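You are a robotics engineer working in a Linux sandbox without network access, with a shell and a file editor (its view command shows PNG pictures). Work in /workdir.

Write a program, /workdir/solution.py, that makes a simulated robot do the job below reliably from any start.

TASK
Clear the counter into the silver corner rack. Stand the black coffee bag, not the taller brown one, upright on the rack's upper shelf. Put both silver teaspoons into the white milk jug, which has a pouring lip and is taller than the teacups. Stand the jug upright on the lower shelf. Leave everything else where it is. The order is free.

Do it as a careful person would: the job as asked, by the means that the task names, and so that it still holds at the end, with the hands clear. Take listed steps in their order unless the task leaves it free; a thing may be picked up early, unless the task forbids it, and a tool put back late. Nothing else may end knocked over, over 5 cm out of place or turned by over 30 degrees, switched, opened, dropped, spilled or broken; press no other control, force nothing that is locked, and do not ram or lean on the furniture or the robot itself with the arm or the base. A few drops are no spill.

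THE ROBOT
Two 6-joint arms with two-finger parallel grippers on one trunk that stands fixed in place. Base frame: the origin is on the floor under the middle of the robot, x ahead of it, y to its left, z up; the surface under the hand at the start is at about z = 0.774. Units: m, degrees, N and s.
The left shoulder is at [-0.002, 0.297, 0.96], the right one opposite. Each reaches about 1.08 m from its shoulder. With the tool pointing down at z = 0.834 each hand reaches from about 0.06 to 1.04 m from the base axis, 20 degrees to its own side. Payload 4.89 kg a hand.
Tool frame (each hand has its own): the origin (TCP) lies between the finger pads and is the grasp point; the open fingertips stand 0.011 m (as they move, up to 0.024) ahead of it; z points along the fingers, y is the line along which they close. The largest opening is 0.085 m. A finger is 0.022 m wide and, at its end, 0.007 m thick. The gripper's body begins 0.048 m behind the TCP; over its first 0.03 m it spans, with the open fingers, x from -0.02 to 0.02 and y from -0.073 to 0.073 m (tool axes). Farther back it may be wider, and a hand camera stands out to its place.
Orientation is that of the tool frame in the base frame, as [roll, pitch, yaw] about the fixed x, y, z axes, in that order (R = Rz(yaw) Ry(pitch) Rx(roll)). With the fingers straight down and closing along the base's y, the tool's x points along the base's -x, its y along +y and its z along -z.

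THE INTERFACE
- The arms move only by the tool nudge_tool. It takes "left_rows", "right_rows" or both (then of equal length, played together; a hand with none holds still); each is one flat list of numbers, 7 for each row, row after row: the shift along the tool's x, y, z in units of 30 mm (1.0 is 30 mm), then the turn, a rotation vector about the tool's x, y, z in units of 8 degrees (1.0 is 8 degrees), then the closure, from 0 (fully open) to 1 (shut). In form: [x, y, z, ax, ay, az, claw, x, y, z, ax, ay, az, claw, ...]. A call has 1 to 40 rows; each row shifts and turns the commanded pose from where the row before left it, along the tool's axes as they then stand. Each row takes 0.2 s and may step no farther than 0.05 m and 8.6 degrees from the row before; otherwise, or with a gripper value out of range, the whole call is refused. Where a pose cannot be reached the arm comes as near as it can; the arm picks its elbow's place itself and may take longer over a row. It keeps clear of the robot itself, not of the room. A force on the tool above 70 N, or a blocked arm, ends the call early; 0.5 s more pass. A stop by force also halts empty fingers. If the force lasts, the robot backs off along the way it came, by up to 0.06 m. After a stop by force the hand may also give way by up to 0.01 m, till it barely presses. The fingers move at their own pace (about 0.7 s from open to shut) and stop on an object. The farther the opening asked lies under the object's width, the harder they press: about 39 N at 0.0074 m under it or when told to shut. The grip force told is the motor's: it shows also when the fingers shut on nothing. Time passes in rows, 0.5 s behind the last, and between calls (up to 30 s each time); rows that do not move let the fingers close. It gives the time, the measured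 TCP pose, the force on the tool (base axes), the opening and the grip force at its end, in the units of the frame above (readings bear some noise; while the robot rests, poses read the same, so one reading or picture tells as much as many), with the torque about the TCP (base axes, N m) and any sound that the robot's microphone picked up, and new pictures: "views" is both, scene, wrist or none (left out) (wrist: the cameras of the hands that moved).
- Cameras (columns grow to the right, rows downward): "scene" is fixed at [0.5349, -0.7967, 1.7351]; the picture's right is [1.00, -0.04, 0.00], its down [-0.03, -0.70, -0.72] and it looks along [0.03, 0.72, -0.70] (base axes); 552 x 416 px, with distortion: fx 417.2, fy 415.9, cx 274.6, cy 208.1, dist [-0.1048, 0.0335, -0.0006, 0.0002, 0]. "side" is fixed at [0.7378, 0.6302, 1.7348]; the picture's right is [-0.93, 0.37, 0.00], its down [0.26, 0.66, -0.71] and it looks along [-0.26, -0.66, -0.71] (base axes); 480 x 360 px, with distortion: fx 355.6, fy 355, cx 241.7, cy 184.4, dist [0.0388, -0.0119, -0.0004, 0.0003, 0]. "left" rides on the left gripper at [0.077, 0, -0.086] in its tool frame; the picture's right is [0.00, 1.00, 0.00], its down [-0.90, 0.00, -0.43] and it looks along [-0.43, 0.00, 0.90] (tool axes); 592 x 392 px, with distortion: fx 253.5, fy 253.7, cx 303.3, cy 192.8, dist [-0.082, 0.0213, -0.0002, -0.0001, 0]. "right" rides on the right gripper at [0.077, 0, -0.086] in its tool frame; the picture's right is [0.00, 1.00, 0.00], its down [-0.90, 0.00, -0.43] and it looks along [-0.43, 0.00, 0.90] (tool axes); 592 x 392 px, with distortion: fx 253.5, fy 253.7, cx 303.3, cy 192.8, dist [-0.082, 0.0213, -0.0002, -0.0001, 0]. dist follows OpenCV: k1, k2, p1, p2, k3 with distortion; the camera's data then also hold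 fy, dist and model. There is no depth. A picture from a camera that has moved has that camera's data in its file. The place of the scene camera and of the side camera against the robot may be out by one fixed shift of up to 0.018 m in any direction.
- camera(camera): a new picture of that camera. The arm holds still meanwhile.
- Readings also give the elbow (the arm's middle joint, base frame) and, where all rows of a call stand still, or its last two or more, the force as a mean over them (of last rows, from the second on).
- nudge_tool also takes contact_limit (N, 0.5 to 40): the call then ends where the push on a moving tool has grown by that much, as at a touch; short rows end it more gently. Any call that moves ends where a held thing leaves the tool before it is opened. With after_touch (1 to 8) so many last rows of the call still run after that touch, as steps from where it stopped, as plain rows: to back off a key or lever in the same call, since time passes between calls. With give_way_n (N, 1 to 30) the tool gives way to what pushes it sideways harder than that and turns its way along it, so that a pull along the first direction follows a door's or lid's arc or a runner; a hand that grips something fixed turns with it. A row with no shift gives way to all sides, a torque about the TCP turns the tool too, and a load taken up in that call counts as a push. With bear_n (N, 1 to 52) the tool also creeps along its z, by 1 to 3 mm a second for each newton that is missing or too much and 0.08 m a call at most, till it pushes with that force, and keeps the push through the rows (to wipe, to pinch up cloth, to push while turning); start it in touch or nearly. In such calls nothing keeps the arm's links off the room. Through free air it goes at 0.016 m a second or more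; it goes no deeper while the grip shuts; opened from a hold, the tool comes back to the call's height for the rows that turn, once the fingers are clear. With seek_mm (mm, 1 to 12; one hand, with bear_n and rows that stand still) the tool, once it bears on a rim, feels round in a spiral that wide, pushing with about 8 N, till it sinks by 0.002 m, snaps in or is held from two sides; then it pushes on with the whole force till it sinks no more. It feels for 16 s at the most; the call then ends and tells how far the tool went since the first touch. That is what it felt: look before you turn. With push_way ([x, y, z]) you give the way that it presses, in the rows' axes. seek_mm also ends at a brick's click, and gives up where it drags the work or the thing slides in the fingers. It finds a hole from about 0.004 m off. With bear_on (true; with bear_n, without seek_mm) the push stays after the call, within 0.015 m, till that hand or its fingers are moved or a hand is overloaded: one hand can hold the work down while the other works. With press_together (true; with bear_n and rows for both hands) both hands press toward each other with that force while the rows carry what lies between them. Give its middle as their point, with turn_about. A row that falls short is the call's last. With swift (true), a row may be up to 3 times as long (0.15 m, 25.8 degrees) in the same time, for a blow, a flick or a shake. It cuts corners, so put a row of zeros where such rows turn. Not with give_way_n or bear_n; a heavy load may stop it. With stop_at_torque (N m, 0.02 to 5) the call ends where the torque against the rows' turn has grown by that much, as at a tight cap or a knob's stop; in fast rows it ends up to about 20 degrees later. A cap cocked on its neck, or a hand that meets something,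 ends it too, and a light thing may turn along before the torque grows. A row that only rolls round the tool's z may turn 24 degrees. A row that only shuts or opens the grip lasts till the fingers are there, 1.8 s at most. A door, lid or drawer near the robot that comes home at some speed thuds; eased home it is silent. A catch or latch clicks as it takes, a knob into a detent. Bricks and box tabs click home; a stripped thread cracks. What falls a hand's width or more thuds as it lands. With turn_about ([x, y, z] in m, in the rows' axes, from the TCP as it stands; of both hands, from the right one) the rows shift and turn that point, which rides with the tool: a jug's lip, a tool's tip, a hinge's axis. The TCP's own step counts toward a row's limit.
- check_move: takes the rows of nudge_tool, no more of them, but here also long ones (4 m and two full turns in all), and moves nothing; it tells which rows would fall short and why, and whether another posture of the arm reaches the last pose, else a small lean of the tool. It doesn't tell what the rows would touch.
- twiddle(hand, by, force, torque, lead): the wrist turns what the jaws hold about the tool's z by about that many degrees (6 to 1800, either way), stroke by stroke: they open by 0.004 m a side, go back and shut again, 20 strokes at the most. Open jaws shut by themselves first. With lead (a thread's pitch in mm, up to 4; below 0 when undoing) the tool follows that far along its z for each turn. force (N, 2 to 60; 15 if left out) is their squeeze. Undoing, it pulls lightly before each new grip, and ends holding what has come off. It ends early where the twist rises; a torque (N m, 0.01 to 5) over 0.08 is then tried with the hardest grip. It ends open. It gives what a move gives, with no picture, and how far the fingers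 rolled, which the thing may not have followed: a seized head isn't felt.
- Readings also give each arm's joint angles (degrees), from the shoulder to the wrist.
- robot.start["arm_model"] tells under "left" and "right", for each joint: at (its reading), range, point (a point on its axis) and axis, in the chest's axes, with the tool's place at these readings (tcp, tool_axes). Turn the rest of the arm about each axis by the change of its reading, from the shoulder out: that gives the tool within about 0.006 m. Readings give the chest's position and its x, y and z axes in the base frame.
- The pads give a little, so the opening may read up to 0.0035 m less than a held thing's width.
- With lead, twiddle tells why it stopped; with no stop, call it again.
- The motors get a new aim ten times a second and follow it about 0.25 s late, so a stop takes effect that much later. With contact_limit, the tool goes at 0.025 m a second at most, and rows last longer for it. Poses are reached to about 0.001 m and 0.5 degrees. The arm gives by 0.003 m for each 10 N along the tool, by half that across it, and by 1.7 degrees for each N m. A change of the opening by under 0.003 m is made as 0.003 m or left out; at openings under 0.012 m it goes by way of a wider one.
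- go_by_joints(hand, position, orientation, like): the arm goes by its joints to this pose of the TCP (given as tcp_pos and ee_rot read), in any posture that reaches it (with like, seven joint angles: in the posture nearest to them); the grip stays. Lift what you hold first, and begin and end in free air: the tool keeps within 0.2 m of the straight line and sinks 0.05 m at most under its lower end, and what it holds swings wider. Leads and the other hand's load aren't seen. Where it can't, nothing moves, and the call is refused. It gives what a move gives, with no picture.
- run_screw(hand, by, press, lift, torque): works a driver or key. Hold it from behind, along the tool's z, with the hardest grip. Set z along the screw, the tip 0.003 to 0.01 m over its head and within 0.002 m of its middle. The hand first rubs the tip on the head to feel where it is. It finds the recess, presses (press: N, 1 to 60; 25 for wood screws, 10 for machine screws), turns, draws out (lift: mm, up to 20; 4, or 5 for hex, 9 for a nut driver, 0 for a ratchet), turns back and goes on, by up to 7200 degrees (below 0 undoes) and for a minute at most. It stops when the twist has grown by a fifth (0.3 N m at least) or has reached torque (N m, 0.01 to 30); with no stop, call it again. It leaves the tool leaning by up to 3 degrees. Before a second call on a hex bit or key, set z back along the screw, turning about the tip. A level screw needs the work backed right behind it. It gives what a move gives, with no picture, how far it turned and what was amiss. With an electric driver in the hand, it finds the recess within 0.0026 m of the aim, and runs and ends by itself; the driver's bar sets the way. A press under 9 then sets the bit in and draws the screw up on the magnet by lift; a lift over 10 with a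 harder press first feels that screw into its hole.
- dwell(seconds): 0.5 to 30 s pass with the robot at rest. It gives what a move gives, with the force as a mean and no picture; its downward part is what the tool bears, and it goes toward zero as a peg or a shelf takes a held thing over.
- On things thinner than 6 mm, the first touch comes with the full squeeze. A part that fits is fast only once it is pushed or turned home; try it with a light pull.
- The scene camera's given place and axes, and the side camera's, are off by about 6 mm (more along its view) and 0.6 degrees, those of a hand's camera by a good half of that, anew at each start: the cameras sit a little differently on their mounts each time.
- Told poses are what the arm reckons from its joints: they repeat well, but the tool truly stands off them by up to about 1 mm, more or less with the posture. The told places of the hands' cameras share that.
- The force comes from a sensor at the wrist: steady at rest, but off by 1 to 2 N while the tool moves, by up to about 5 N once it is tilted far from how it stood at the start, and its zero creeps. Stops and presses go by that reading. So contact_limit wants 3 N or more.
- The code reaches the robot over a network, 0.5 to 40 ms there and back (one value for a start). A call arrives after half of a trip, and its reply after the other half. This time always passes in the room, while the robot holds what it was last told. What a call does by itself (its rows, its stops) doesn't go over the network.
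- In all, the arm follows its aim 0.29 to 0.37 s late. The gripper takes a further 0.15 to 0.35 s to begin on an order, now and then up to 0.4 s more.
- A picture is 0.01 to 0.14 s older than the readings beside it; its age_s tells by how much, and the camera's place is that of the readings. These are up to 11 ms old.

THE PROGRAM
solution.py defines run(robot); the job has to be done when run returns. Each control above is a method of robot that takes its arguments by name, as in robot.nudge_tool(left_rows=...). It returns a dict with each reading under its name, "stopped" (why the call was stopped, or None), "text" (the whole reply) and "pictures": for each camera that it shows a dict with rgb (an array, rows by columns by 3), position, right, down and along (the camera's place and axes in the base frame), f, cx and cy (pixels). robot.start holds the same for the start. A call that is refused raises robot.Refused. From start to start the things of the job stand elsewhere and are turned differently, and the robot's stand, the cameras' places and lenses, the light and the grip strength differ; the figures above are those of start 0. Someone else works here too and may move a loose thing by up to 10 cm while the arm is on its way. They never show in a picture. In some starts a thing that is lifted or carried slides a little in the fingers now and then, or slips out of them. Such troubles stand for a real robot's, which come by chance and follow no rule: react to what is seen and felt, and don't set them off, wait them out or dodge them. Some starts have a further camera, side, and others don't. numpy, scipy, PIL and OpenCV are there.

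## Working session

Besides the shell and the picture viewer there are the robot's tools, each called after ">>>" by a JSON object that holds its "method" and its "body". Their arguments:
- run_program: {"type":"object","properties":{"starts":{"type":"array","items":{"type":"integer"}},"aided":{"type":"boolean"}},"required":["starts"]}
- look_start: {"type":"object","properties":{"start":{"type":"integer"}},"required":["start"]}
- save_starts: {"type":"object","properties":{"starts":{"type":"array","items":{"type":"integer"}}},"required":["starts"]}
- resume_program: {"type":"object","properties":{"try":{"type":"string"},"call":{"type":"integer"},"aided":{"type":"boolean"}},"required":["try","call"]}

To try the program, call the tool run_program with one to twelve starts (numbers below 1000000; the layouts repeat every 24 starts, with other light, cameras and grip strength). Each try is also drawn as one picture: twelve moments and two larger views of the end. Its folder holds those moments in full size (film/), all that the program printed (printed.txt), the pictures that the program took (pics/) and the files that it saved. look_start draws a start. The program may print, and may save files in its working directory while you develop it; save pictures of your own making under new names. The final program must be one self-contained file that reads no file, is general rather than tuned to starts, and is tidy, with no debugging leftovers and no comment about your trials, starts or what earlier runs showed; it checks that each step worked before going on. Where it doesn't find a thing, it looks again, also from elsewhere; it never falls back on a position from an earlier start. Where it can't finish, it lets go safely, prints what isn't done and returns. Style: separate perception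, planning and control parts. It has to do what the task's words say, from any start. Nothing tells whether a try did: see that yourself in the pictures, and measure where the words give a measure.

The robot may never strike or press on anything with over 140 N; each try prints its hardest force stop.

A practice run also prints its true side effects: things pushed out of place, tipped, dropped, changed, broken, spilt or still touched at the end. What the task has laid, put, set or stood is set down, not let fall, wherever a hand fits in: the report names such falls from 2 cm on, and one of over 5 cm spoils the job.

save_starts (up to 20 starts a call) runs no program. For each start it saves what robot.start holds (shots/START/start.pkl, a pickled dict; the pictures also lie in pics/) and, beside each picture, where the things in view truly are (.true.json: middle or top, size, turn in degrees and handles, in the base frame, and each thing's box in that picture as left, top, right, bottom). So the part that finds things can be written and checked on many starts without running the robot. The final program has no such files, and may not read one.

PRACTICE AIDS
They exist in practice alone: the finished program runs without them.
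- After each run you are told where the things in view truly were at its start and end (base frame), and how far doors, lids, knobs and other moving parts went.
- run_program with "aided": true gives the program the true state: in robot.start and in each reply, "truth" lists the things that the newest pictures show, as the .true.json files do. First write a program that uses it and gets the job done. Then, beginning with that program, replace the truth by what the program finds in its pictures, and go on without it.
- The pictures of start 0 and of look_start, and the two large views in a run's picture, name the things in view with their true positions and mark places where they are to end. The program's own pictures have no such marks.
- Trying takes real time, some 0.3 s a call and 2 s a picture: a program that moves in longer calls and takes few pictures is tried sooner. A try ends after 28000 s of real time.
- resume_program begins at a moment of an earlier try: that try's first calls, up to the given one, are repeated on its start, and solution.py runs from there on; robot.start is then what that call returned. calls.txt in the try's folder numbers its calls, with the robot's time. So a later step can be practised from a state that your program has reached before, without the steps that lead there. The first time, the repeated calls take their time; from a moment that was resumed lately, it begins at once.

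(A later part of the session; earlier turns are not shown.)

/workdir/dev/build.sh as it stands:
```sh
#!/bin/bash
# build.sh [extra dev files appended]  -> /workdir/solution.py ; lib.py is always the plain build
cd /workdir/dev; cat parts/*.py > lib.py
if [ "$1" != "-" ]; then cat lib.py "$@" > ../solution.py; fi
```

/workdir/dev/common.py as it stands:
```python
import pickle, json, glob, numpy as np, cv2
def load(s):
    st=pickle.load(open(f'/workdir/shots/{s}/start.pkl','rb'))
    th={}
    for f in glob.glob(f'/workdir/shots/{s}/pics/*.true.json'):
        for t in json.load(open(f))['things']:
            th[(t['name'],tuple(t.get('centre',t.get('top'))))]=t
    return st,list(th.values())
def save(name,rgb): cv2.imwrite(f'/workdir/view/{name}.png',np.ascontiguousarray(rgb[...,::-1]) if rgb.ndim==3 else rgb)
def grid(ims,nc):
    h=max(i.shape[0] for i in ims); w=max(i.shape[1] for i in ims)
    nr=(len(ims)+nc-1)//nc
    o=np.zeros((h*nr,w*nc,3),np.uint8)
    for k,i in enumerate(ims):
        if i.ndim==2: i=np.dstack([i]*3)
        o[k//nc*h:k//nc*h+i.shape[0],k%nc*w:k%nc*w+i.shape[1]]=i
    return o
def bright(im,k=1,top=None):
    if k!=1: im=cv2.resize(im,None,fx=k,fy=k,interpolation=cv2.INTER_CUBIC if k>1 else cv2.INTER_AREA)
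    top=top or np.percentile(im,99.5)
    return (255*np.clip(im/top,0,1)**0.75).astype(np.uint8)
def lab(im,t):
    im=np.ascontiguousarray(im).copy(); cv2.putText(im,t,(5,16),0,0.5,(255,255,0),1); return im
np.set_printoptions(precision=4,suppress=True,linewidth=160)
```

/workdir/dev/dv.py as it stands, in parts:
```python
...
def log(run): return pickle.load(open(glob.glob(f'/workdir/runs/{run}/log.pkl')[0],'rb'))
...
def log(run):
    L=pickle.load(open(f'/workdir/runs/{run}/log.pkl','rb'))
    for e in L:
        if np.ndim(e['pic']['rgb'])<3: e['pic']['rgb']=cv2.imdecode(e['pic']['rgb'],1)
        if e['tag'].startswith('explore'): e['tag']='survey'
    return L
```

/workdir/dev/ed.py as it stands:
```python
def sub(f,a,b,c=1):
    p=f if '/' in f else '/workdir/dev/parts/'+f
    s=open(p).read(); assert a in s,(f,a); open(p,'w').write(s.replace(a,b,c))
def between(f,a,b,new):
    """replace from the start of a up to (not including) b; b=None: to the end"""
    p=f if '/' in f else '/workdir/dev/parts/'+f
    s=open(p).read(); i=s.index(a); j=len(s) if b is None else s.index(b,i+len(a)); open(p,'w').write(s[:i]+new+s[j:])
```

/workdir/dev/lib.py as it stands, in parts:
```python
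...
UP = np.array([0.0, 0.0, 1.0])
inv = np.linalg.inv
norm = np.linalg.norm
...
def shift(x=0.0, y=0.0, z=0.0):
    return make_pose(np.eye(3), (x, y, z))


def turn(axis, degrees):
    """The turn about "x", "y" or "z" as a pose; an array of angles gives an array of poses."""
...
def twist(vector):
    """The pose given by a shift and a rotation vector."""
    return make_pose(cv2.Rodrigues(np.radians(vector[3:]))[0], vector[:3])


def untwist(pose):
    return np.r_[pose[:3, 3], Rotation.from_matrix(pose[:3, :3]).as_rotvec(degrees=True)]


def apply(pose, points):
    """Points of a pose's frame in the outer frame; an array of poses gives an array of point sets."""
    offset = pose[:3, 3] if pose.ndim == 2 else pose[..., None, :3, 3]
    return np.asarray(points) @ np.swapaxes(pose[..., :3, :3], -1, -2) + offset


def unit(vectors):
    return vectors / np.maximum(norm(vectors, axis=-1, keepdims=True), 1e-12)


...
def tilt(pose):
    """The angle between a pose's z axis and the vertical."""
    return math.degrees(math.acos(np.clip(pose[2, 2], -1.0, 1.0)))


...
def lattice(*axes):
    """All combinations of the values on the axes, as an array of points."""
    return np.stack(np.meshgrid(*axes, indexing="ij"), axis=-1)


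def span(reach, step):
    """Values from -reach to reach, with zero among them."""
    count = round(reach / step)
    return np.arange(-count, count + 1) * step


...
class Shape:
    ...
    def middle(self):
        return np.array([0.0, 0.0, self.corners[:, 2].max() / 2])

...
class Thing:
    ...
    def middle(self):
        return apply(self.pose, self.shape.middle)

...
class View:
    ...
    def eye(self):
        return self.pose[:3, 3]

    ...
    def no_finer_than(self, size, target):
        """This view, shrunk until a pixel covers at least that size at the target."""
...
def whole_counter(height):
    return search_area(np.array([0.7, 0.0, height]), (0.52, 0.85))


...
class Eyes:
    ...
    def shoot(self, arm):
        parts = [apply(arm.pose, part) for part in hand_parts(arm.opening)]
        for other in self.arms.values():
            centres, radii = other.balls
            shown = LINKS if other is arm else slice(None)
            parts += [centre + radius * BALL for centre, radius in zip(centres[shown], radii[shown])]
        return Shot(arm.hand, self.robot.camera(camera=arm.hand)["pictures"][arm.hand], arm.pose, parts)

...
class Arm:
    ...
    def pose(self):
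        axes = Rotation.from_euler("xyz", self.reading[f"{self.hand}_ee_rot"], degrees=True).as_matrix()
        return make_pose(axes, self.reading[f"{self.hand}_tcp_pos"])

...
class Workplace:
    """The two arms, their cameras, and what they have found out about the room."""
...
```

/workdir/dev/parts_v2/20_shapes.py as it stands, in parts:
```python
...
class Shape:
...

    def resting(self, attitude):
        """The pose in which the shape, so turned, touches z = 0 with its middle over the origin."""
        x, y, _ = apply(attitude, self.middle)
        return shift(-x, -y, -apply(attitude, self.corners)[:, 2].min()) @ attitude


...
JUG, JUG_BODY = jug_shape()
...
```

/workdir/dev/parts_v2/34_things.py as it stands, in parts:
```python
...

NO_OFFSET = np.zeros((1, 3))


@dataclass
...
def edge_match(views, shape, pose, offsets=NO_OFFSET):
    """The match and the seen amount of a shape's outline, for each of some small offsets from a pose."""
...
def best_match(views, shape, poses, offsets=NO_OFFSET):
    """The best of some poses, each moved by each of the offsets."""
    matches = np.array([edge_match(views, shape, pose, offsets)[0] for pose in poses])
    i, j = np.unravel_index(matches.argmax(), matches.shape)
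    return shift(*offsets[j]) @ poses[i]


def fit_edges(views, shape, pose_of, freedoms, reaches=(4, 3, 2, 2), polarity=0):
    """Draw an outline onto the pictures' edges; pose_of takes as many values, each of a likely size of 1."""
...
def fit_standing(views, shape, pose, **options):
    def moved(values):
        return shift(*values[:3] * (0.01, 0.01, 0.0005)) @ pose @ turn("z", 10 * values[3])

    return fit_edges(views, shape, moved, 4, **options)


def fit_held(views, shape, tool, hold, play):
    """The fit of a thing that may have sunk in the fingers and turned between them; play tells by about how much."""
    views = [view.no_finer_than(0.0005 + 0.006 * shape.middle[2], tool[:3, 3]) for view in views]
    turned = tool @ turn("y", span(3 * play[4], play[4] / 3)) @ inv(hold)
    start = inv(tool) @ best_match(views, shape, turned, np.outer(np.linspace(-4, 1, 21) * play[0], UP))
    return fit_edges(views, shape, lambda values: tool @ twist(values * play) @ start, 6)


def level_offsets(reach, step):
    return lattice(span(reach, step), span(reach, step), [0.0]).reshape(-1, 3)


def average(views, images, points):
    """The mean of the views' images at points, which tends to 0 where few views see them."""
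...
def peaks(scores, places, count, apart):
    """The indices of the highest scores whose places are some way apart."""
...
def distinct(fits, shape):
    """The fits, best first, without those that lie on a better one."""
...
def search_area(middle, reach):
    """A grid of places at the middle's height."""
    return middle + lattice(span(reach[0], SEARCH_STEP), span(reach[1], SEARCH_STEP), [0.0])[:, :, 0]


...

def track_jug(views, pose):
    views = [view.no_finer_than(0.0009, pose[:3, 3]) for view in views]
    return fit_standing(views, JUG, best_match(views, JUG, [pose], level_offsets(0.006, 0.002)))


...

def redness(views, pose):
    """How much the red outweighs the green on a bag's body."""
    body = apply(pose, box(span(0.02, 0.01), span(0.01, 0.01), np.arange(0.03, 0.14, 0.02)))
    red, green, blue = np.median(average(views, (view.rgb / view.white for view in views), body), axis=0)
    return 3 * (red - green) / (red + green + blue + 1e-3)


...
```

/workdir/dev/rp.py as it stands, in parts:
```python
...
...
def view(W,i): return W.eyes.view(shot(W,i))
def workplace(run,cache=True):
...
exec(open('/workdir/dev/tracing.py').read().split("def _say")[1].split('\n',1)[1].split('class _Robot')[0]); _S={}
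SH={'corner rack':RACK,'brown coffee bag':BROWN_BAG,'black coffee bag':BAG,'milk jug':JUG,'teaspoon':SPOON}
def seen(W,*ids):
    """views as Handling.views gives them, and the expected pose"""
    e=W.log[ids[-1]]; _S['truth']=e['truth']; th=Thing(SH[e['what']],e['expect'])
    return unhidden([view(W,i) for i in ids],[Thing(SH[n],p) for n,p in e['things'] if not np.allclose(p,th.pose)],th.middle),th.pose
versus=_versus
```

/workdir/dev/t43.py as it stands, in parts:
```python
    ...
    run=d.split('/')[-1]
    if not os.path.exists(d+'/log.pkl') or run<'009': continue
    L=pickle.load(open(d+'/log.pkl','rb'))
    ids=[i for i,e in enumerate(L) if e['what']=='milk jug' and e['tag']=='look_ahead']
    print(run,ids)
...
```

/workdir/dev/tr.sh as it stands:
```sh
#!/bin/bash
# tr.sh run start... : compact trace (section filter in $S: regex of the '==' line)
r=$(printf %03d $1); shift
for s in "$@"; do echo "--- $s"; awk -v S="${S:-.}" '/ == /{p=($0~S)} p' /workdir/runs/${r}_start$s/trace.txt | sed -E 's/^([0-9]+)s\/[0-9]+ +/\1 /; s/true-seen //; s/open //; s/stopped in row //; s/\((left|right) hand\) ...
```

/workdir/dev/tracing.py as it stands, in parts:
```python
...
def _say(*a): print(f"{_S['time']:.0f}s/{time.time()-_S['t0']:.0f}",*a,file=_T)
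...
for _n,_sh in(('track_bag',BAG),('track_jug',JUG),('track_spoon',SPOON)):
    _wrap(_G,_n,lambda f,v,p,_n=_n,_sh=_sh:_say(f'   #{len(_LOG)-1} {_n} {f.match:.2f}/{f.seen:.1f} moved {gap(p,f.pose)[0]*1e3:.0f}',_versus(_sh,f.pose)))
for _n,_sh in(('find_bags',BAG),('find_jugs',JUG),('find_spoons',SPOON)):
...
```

```bash
cd /workdir/dev && sed -n '84,94p' /workdir/runs/014_start3/calls.txt | cut -c1-100; awk '$2>926 && $2<960' /workdir/runs/014_start7/calls.txt | cut -c1-80 | tr '\n' ';'; S=teaspoon W=150 ./tr.sh 14 7 | sed -n '8,11p'
cat > x5.py <<'E'

def _run(robot):
    W=Workplace(robot); _say('== x',[(h,a.opening) for h,a in W.arms.items()])
    for a in W.arms.values(): W.eyes.shoot(a)
    a=min(W.arms.values(),key=lambda a:a.opening)
    for t in _S['truth']:
        if t['name']=='teaspoon' and t['centre'][2]>.8: _say(t,apply(inv(a.pose),t['centre'])*1e3)
E
./build.sh tracing.py x5.py
```

```text
84 188.8 s nudge_tool
85 189.6 s nudge_tool
86 191.3 s nudge_tool
87 196.2 s nudge_tool
88 199.9 s nudge_tool
89 208.5 s nudge_tool
90 210.2 s nudge_tool
91 214.7 s nudge_tool
92 216.7 s nudge_tool
93 216.7 s camera
94 221.3 s nudge_tool
439 926.2 s nudge_tool;440 926.2 s camera;441 928.8 s nudge_tool;442 929.6 s nudge_tool;443 931.4 s nudge_tool;444 935.8 s nudge_tool;445 939.4 s nudge_tool;446 946.0 s nudge_tool;447 948.0 s nudge_tool;448 952.5 s nudge_tool;449 956.3 s nudge_tool;450 956.3 s camera;451 958.5 s nudge_tool;931 delivery (([0.571, 0.009, 0.857]), -170, 2)
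946 TROUBLE it is not between the fingers in 
948 SOUND ['heard: thud']
965 #178 find_spoons []
```

>>> {"method": "resume_program", "body": {"try": "014_start3", "call": 89, "aided": true}}

```text
start 3: the program ran to its end; ended at 209 s after 2 calls; force stops 0; side effects: teaspoon is still touched; picture: runs/026_start3/film.png
truly, at the start (base frame, m): coffee bag middle [0.821, -0.385, 0.888], turned 131.0 degrees; corner rack upper shelf top [0.89, -0.121, 1.036], turned -94.0 degrees; teaspoon middle [0.434, -0.046, 0.779], turned 151.0 degrees; milk jug middle [0.639, -0.021, 0.822], turned -94.0 degrees; teaspoon middle [0.405, 0.069, 0.779], turned 14.0 degrees; corner rack lower shelf top [0.89, -0.121, 0.786], turned -94.0 degrees
truly, at the end (base frame, m): coffee bag middle [0.885, -0.14, 1.15]; corner rack upper shelf top [0.89, -0.121, 1.036], turned -94.0 degrees; teaspoon middle [0.434, -0.046, 0.779], turned 151.0 degrees; milk jug middle [0.639, -0.021, 0.822], turned -94.0 degrees; teaspoon middle [0.638, -0.002, 0.966], turned 106.0 degrees; corner rack lower shelf top [0.89, -0.121, 0.786], turned -94.0 degrees; saucer middle [0.635, -0.264, 0.783], turned -94.0 degrees; corner rack middle [0.866, -0.141, 0.948], turned -94.0 degrees; sponge middle [0.616, 0.187, 0.788], turned -19.0 degrees; teacup middle [0.85, 0.174, 0.803], turned -109.0 degrees; saucer middle [0.578, -0.448, 0.783], turned -54.0 degrees; teacup middle [0.951, 0.111, 0.803], turned -124.0 degrees; ramekin middle [0.656, 0.324, 0.795], turned -94.0 degrees; teacup middle [0.975, 0.229, 0.803], turned -149.0 degrees
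truly, parts that move: kitchen scale tare button slides from 0 (shut) to 2 (open) mm: -0 at the start, -0 to -0 on the way, -0 at the end
```

```bash
cd /workdir/dev && cat /workdir/runs/026_start3/trace.txt | cut -c1-300 && python - <<'E'
from dv import *
L=log('026_start3'); ims=[]
for e in L:
    im=e['pic']['rgb']; im=cv2.imdecode(im,1) if im.ndim<3 else im
    if e['arms'][e['cam']][2]<.02: ims.append(bright(im[20:330,200:410],1.5))
save('a',grid(ims,1))
E
```

```text
0s/295 == x [('left', 0.0027), ('right', 0.0848)]
0s/296 {'name': 'teaspoon', 'centre': [0.638, -0.002, 0.966], 'size': [0.14, 0.029, 0.014], 'yaw': 106.0, 'tilt': 100, 'foot_top_z': [0.895, 1.037], 'handles': [[0.638, -0.006, 0.985]]} [13.687 -2.738 32.876]
0s/296 {'name': 'teaspoon', 'centre': [0.638, -0.002, 0.966], 'size': [0.14, 0.029, 0.014], 'yaw': 106.0, 'tilt': 100, 'foot_top_z': [0.895, 1.037], 'handles': [[0.638, -0.006, 0.985]]} [13.687 -2.738 32.876]
0s/296 end
```

```bash
cd /workdir/dev && export OMP_NUM_THREADS=1 && cat > e3.py <<'E'
from ed import *
F='34_things.py'
between(F,"def fit_held(","def level_offsets",'''def fit_held(views, shape, tool, hold, play):
    """The fit of a thing that may have slid and turned between the fingers; play tells by how much it commonly does."""
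    views, play, fits = [view.no_finer_than(0.0005 + 0.006 * shape.middle[2], tool[:3, 3]) for view in views], np.array(play), []
    ahead = unit(np.cross(tool[:3, 1], UP))
    for sunk, turned in ((1, 1), (10, 2), (10, 14)):
        poses = tool @ turn("y", span(turned, 0.3 + turned / 30) * play[4]) @ inv(hold)
        slides = lattice(np.arange(-sunk, 1.1, 0.5), span(turned / 2, 1.0)).reshape(-1, 2) @ (UP, ahead) * play[0]
        start = inv(tool) @ best_match(views, shape, poses, slides)
        fits.append(fit_edges(views, shape, lambda values: tool @ twist(values * play) @ start, 6))
    return max(fits, key=lambda fit: fit.match - 0.02 * math.log1p(norm(untwist(inv(tool) @ fit.pose @ hold) / play) ** 2))


''')
E
python e3.py && ./build.sh - && cat > t45.py <<'E'
from rp import *
import glob
what=sys.argv[1]; H={'milk jug':JugHandling,'teaspoon':SpoonHandling,'black coffee bag':BagHandling}[what]
for d in sorted(glob.glob('/workdir/runs/'+sys.argv[2])):
    run=d.split('/')[-1]
    if not os.path.exists(d+'/log.pkl'): continue
    L=pickle.load(open(d+'/log.pkl','rb')); ids=[i for i,e in enumerate(L) if e['what']==what and e['tag'].endswith('look_ahead')]
    if not ids: continue
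    W=workplace(run)
    for g in np.split(ids,np.nonzero(np.diff(ids)>1)[0]+1):
      for i in g[:4:2]:
        V,P=seen(W,*[k for k in(i,i+1) if k in ids]); e=W.log[i]; tool=min(e['arms'].values(),key=lambda a:a[2])[0]; hold=inv(P)@tool; t0=time.time()
        f=fit_held(V,H.SHAPE,tool,hold,H.PLAY); print(run[1:3],run[9:],i,f'{f.match:.2f}/{f.seen:.1f}',np.round(untwist(inv(tool)@f.pose@hold)*([1000]*3+[1]*3)).astype(int),versus(H.SHAPE,f.pose)[10:].replace('.',''))
print(time.time()-t0)
E
python t45.py 'milk jug' '01[04]_*' | sed -E 's/ +/ /g'
```

```text
10 11 43 0.44/1.2 [ 4 0 -2 0 0 0] [-0 -0 -2] yaw 0 tilt 0/0
10 14 51 0.44/1.1 [ 5 -1 -5 0 -6 0] [ 2 -2 -3] yaw -8 tilt 0/6
10 5 51 0.43/1.3 [ 4 0 -2 1 0 0] [ 1 -0 -1] yaw -1 tilt 0/0
14 13 51 0.46/0.9 [ 3 0 -1 0 2 0] [ 1 -0 -1] yaw -1 tilt 0/2
14 19 58 0.44/0.9 [4 0 1 0 1 0] [ 0 -0 0] yaw -5 tilt 1/1
14 2 49 0.45/1.1 [ 1 0 4 0 -3 0] [ 0 -0 1] yaw 1 tilt 1/3
14 2 57 0.49/0.8 [ 0 0 -4 0 0 0] [ 1 -0 -0] yaw 1 tilt 0/1
14 20 188 0.40/1.1 [3 0 1 0 2 1] [-1 0 1] yaw 2 tilt 2/2
14 21 77 0.43/1.3 [29 0 11 0 -2 0] [-1 -1 -4] yaw -3 tilt 1/2
14 21 79 0.32/1.4 [ 14 -1 32 0 -49 0] [-1 -1 -2] yaw 2 tilt 48/48
14 3 91 0.47/1.1 [1 0 0 0 1 0] [-1 1 -3] yaw -0 tilt 0/1
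14 6 43 0.51/1.2 [-1 0 10 0 2 0] [1 0 0] yaw -0 tilt 3/2
14 7 238 0.40/0.9 [4 0 1 0 1 0] [-1 -1 -1] yaw -3 tilt 1/1
14 9 77 0.51/1.2 [ 2 0 -1 0 -4 0] [ 1 -0 -1] yaw -0 tilt 0/4
14 9 91 0.44/0.9 [ 0 0 -1 0 1 0] [-0 -0 -4] yaw -2 tilt 1/1
0.3435037136077881
```

```bash
cd /workdir/dev && export OMP_NUM_THREADS=1 && (python t45.py 'teaspoon' '014_*' | sed -E 's/ +/ /g; s/ yaw.*//' > /tmp/a.txt & python t45.py 'black coffee bag' '014_*' | sed -E 's/ +/ /g' > /tmp/b.txt; wait; cat /tmp/a.txt /tmp/b.txt)
```

```text
14 13 23 0.38/1.2 [-3 0 -2 0 0 0] [ 2 1 -1]
14 13 32 0.37/1.0 [-6 0 -3 0 -1 0] [0 1 2]
14 13 42 0.34/1.0 [0 0 1 0 1 0] [1 0 1]
14 19 24 0.45/1.0 [-4 0 -3 0 1 0] [ 1 0 -0]
14 19 33 0.38/1.1 [ 0 0 -2 0 -1 0] [ 2 0 -1]
14 19 49 0.48/0.9 [0 0 1 0 2 0] [ 0 -0 0]
14 2 30 0.38/1.1 [-2 0 1 0 3 0] [-1 -0 1]
14 2 40 0.43/1.4 [1 0 0 0 2 0] [-1 -0 -0]
14 20 160 0.44/1.1 [0 0 0 0 2 0] [ 4 -0 1]
14 20 169 0.33/1.1 [1 0 0 0 0 0] [-0 -1 0]
14 20 179 0.26/1.3 [1 0 1 0 1 0] [-2 -0 1]
14 21 50 0.29/1.4 [0 0 0 0 3 0] [ 1 0 -0]
14 21 59 0.54/0.7 [ 1 0 0 -1 1 0] [-0 -1 -1]
14 21 68 0.27/1.1 [0 0 0 0 2 0] [ 2 -0 1]
14 6 24 0.48/1.1 [-1 0 1 0 2 0] [ 0 -1 1]
14 6 34 0.48/1.0 [1 0 0 0 2 0] [ 2 0 -0]
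14 8 24 0.23/1.4 [0 0 0 0 2 0] [ 0 -0 2]
14 8 34 0.51/1.0 [-3 0 -2 0 0 0] [ 1 1 -0]
14 9 49 0.36/1.1 [ 0 0 -4 0 0 0] [ 2 0 -2]
14 9 58 0.28/1.4 [2 0 2 0 2 0] [-1 1 -0]
14 9 68 0.38/1.4 [2 0 2 0 2 0] [0 0 1]
0.21803069114685059
14 13 17 0.81/0.7 [-4 0 11 -2 -7 -1] [ 2 12 1] yaw -9 tilt None/7 top 0233
14 19 17 0.81/0.8 [ 3 -1 6 0 5 1] [ 1 14 2] yaw -7 tilt None/5 top 0237
14 2 17 0.80/0.8 [ 0 1 11 -1 5 -1] [-2 12 2] yaw -7 tilt None/5 top 0237
14 20 17 0.60/0.7 [-3 0 3 -1 -5 4] [-5 12 -2] yaw 7 tilt None/5 top 0231
14 3 17 0.64/0.8 [-3 2 7 -1 -6 2] [-2 11 2] yaw 8 tilt None/6 top 0237
14 6 17 0.82/0.8 [ 1 -1 6 0 7 0] [ 1 10 0] yaw -8 tilt None/7 top 0236
14 7 17 0.79/0.9 [ 3 -3 10 1 7 -1] [ 0 10 2] yaw 10 tilt None/8 top 0238
14 8 17 0.74/0.9 [ 1 -2 12 2 15 0] [2 6 3] yaw 15 tilt None/15 top 0242
0.11628198623657227
```

```bash
cd /workdir/dev && export OMP_NUM_THREADS=1 && cat > e4.py <<'E'
from ed import *
F='34_things.py'
between(F,"def track_jug(","def redness",'''def fit_jug(views, shape, pose):
    """Refine the pose of the jug or its body, be it standing or fallen."""
    if tilt(pose) < 1:
        return fit_standing(views, shape, pose)
    return fit_edges(views, shape, lambda values: pose @ shift(*shape.middle) @ twist(values * LOOSE) @ shift(*-shape.middle), 6,
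                     (5, 4, 4, 3, 2, 2))


def track_jug(views, pose):
    views = [view.no_finer_than(0.0009, pose[:3, 3]) for view in views]
    return fit_standing(views, JUG, best_match(views, JUG, [pose], level_offsets(0.006, 0.002)))


def search_jug(views, area, attitudes):
    """Fits of the jug wherever its body shows in one of the attitudes, which are poses over a spot of the area."""
    column = area[:, :, None] + np.outer((0.02, 0.035, 0.05), UP)
    spots = area[average(views, (1 - view.plain for view in views), column).mean(-1) > 0.5]
    tiles = np.unique(np.floor(spots / 0.1), axis=0, return_inverse=True)[1].ravel()
    scores, fits = np.zeros((len(attitudes), len(spots))), []
    for tile, (i, attitude) in itertools.product(np.unique(tiles), enumerate(attitudes)):
        here = spots[tiles == tile]
        scores[i, tiles == tile] = edge_match(views, JUG_BODY, shift(*here.mean(0)) @ attitude, here - here.mean(0))[0]
    for index in peaks(scores.max(0), spots, 6, 0.02):
        body = fit_jug(views, JUG_BODY, shift(*spots[index]) @ attitudes[scores[:, index].argmax()]).pose
        fits.append(fit_jug(views, JUG, best_match(views, JUG, body @ turn("z", np.arange(0, 360, 7.5)))))
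    return [fit for fit in fits if fit.match > 0.36 and fit.seen > 1.2]


def find_jugs(views, area):
    """Fits of the jug, best first: standing, or else leaning on something or lying."""
    fallen = [turn("z", heading) @ JUG_BODY.resting(turn("y", lean), (0.0, 0.0, 0.035))
              for lean, count in ((17, 6), (35, 12), (55, 16), (75, 18), (95, 20)) for heading in np.arange(count) * 360 / count]
    return distinct(search_jug(views, area, [np.eye(4)]) or search_jug(views, area[::2, ::2], fallen), JUG)


''')
sub(F,"NO_OFFSET = np.zeros((1, 3))\n","NO_OFFSET = np.zeros((1, 3))\nLOOSE = (0.01, 0.01, 0.01, 10.0, 10.0, 10.0)    # how far off a first guess at a fallen thing's pose may be\n")
sub('20_shapes.py','''    def resting(self, attitude):
        """The pose in which the shape, so turned, touches z = 0 with its middle over the origin."""
        x, y, _ = apply(attitude, self.middle)''','''    def resting(self, attitude, point):
        """The pose in which the shape, so turned, touches z = 0 with that point of it over the origin."""
        x, y, _ = apply(attitude, point)''')
E
python e4.py && ./build.sh - && cat > t46.py <<'E'
from rp import *
W=workplace('014_start8'); L=W.log; ids=[i for i,e in enumerate(L) if e['what']=='milk jug' and e['tag']=='relocate']; print(ids[:9],len(L))
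for g in (ids[:3],ids[3:6],ids[6:9],list(range(ids[2]+1,ids[3]))):
    V,P=seen(W,*g); t0=time.time(); mid=np.r_[P[:2,3],W.scene.counter]
    F=find_jugs(V,search_area(mid,(.2,.2)) if len(g)==3 else whole_counter(mid[2]))
    print(round(time.time()-t0),[(f'{f.match:.2f}/{f.seen:.1f}',versus(JUG,f.pose)) for f in F])
mem()
E
python t46.py
```

```text
[43, 44, 45, 56, 57, 58, 69, 70, 71] 186Traceback (most recent call last):
  File "/workdir/dev/t46.py", line 4, in <module>
    V,P=seen(W,*g); t0=time.time(); mid=np.r_[P[:2,3],W.scene.counter]
        ~~~~^^^^^^
  File "/workdir/dev/rp.py", line 53, in seen
    return unhidden([view(W,i) for i in ids],[Thing(SH[n],p) for n,p in e['things'] if not np.allclose(p,th.pose)],th.middle),th.pose
                                                    ~~^^^
KeyError: 'search area'
```

```bash
cd /workdir/dev && export OMP_NUM_THREADS=1 && sed -i "s/if not np.allclose(p,th.pose)\]/if n in SH and not np.allclose(p,th.pose)]/" rp.py && python t46.py
```

```text
[43, 44, 45, 56, 57, 58, 69, 70, 71] 186
6 [('0.49/2.8', 'true-seen [ 1. -0.  1.] yaw -1 tilt 37/38')]
6 [('0.50/3.0', 'true-seen [ 1.  2. -2.] yaw -1 tilt 37/37')]
7 [('0.41/3.0', 'true-seen [ 2.  5. -1.] yaw -3 tilt 37/36')]
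56 [('0.50/3.1', 'true-seen [-184. -247. -398.] yaw 56 tilt 37/98'), ('0.48/6.1', 'true-seen [ 0.  0. -2.] yaw -0 tilt 37/36'), ('0.37/4.3', 'true-seen [ -12.   68. -628.] yaw 65 tilt 37/100')]
[ peak 387 now 361 MB, cpu 76]
```

```bash
cd /workdir/dev && S=teaspoon W=130 ./tr.sh 14 6 | tail -8; grep -h "down dz" /workdir/runs/01[04]_*/trace.txt | awk '$6<0.012{printf "%s ",$4}'
```

```text
212 stop 9 touch [0.1, 1.8, -0.3] 0.018
214 delivery (([0.506, 0.062, 0.842]), -36, 2)
232 #33 jug 0.38/1.0 moved 1 [-0 0 -1] yaw -0
232 #35 held 0.48/1.0 [1 -0 0 -0 2 0] [2 0 0.] yaw -1 tilt 86/84
246 stop 16 touch[0.6, 2.6, -0.7] 0.0081
246 #36 jug 0.36/1.0 moved 2 [-2 1 -1] yaw 1
246 down dz 43.1 0.0081
252 #38 handle 0.59/2.0 [-2 -2 4] yaw -18 tilt 66/108
-8.6 12.7 -0.5 3.3 -1.5 -7.2 -7.2 -0.8 3.5 1.7 -13.7 -2.3 -2.3 3.9 0.8 -5.2 1.2 4.0 -2.3 -2.3 0.1 1.8 1.2 0.4 0.4 0.7 -0.0 0.4 -1.4 -1.4 2.0 5.1 0.1 0.1 0.1 4.0 0.8 43.1 3.5 10.5 0.5 0.5 -0.7 -0.1 
```

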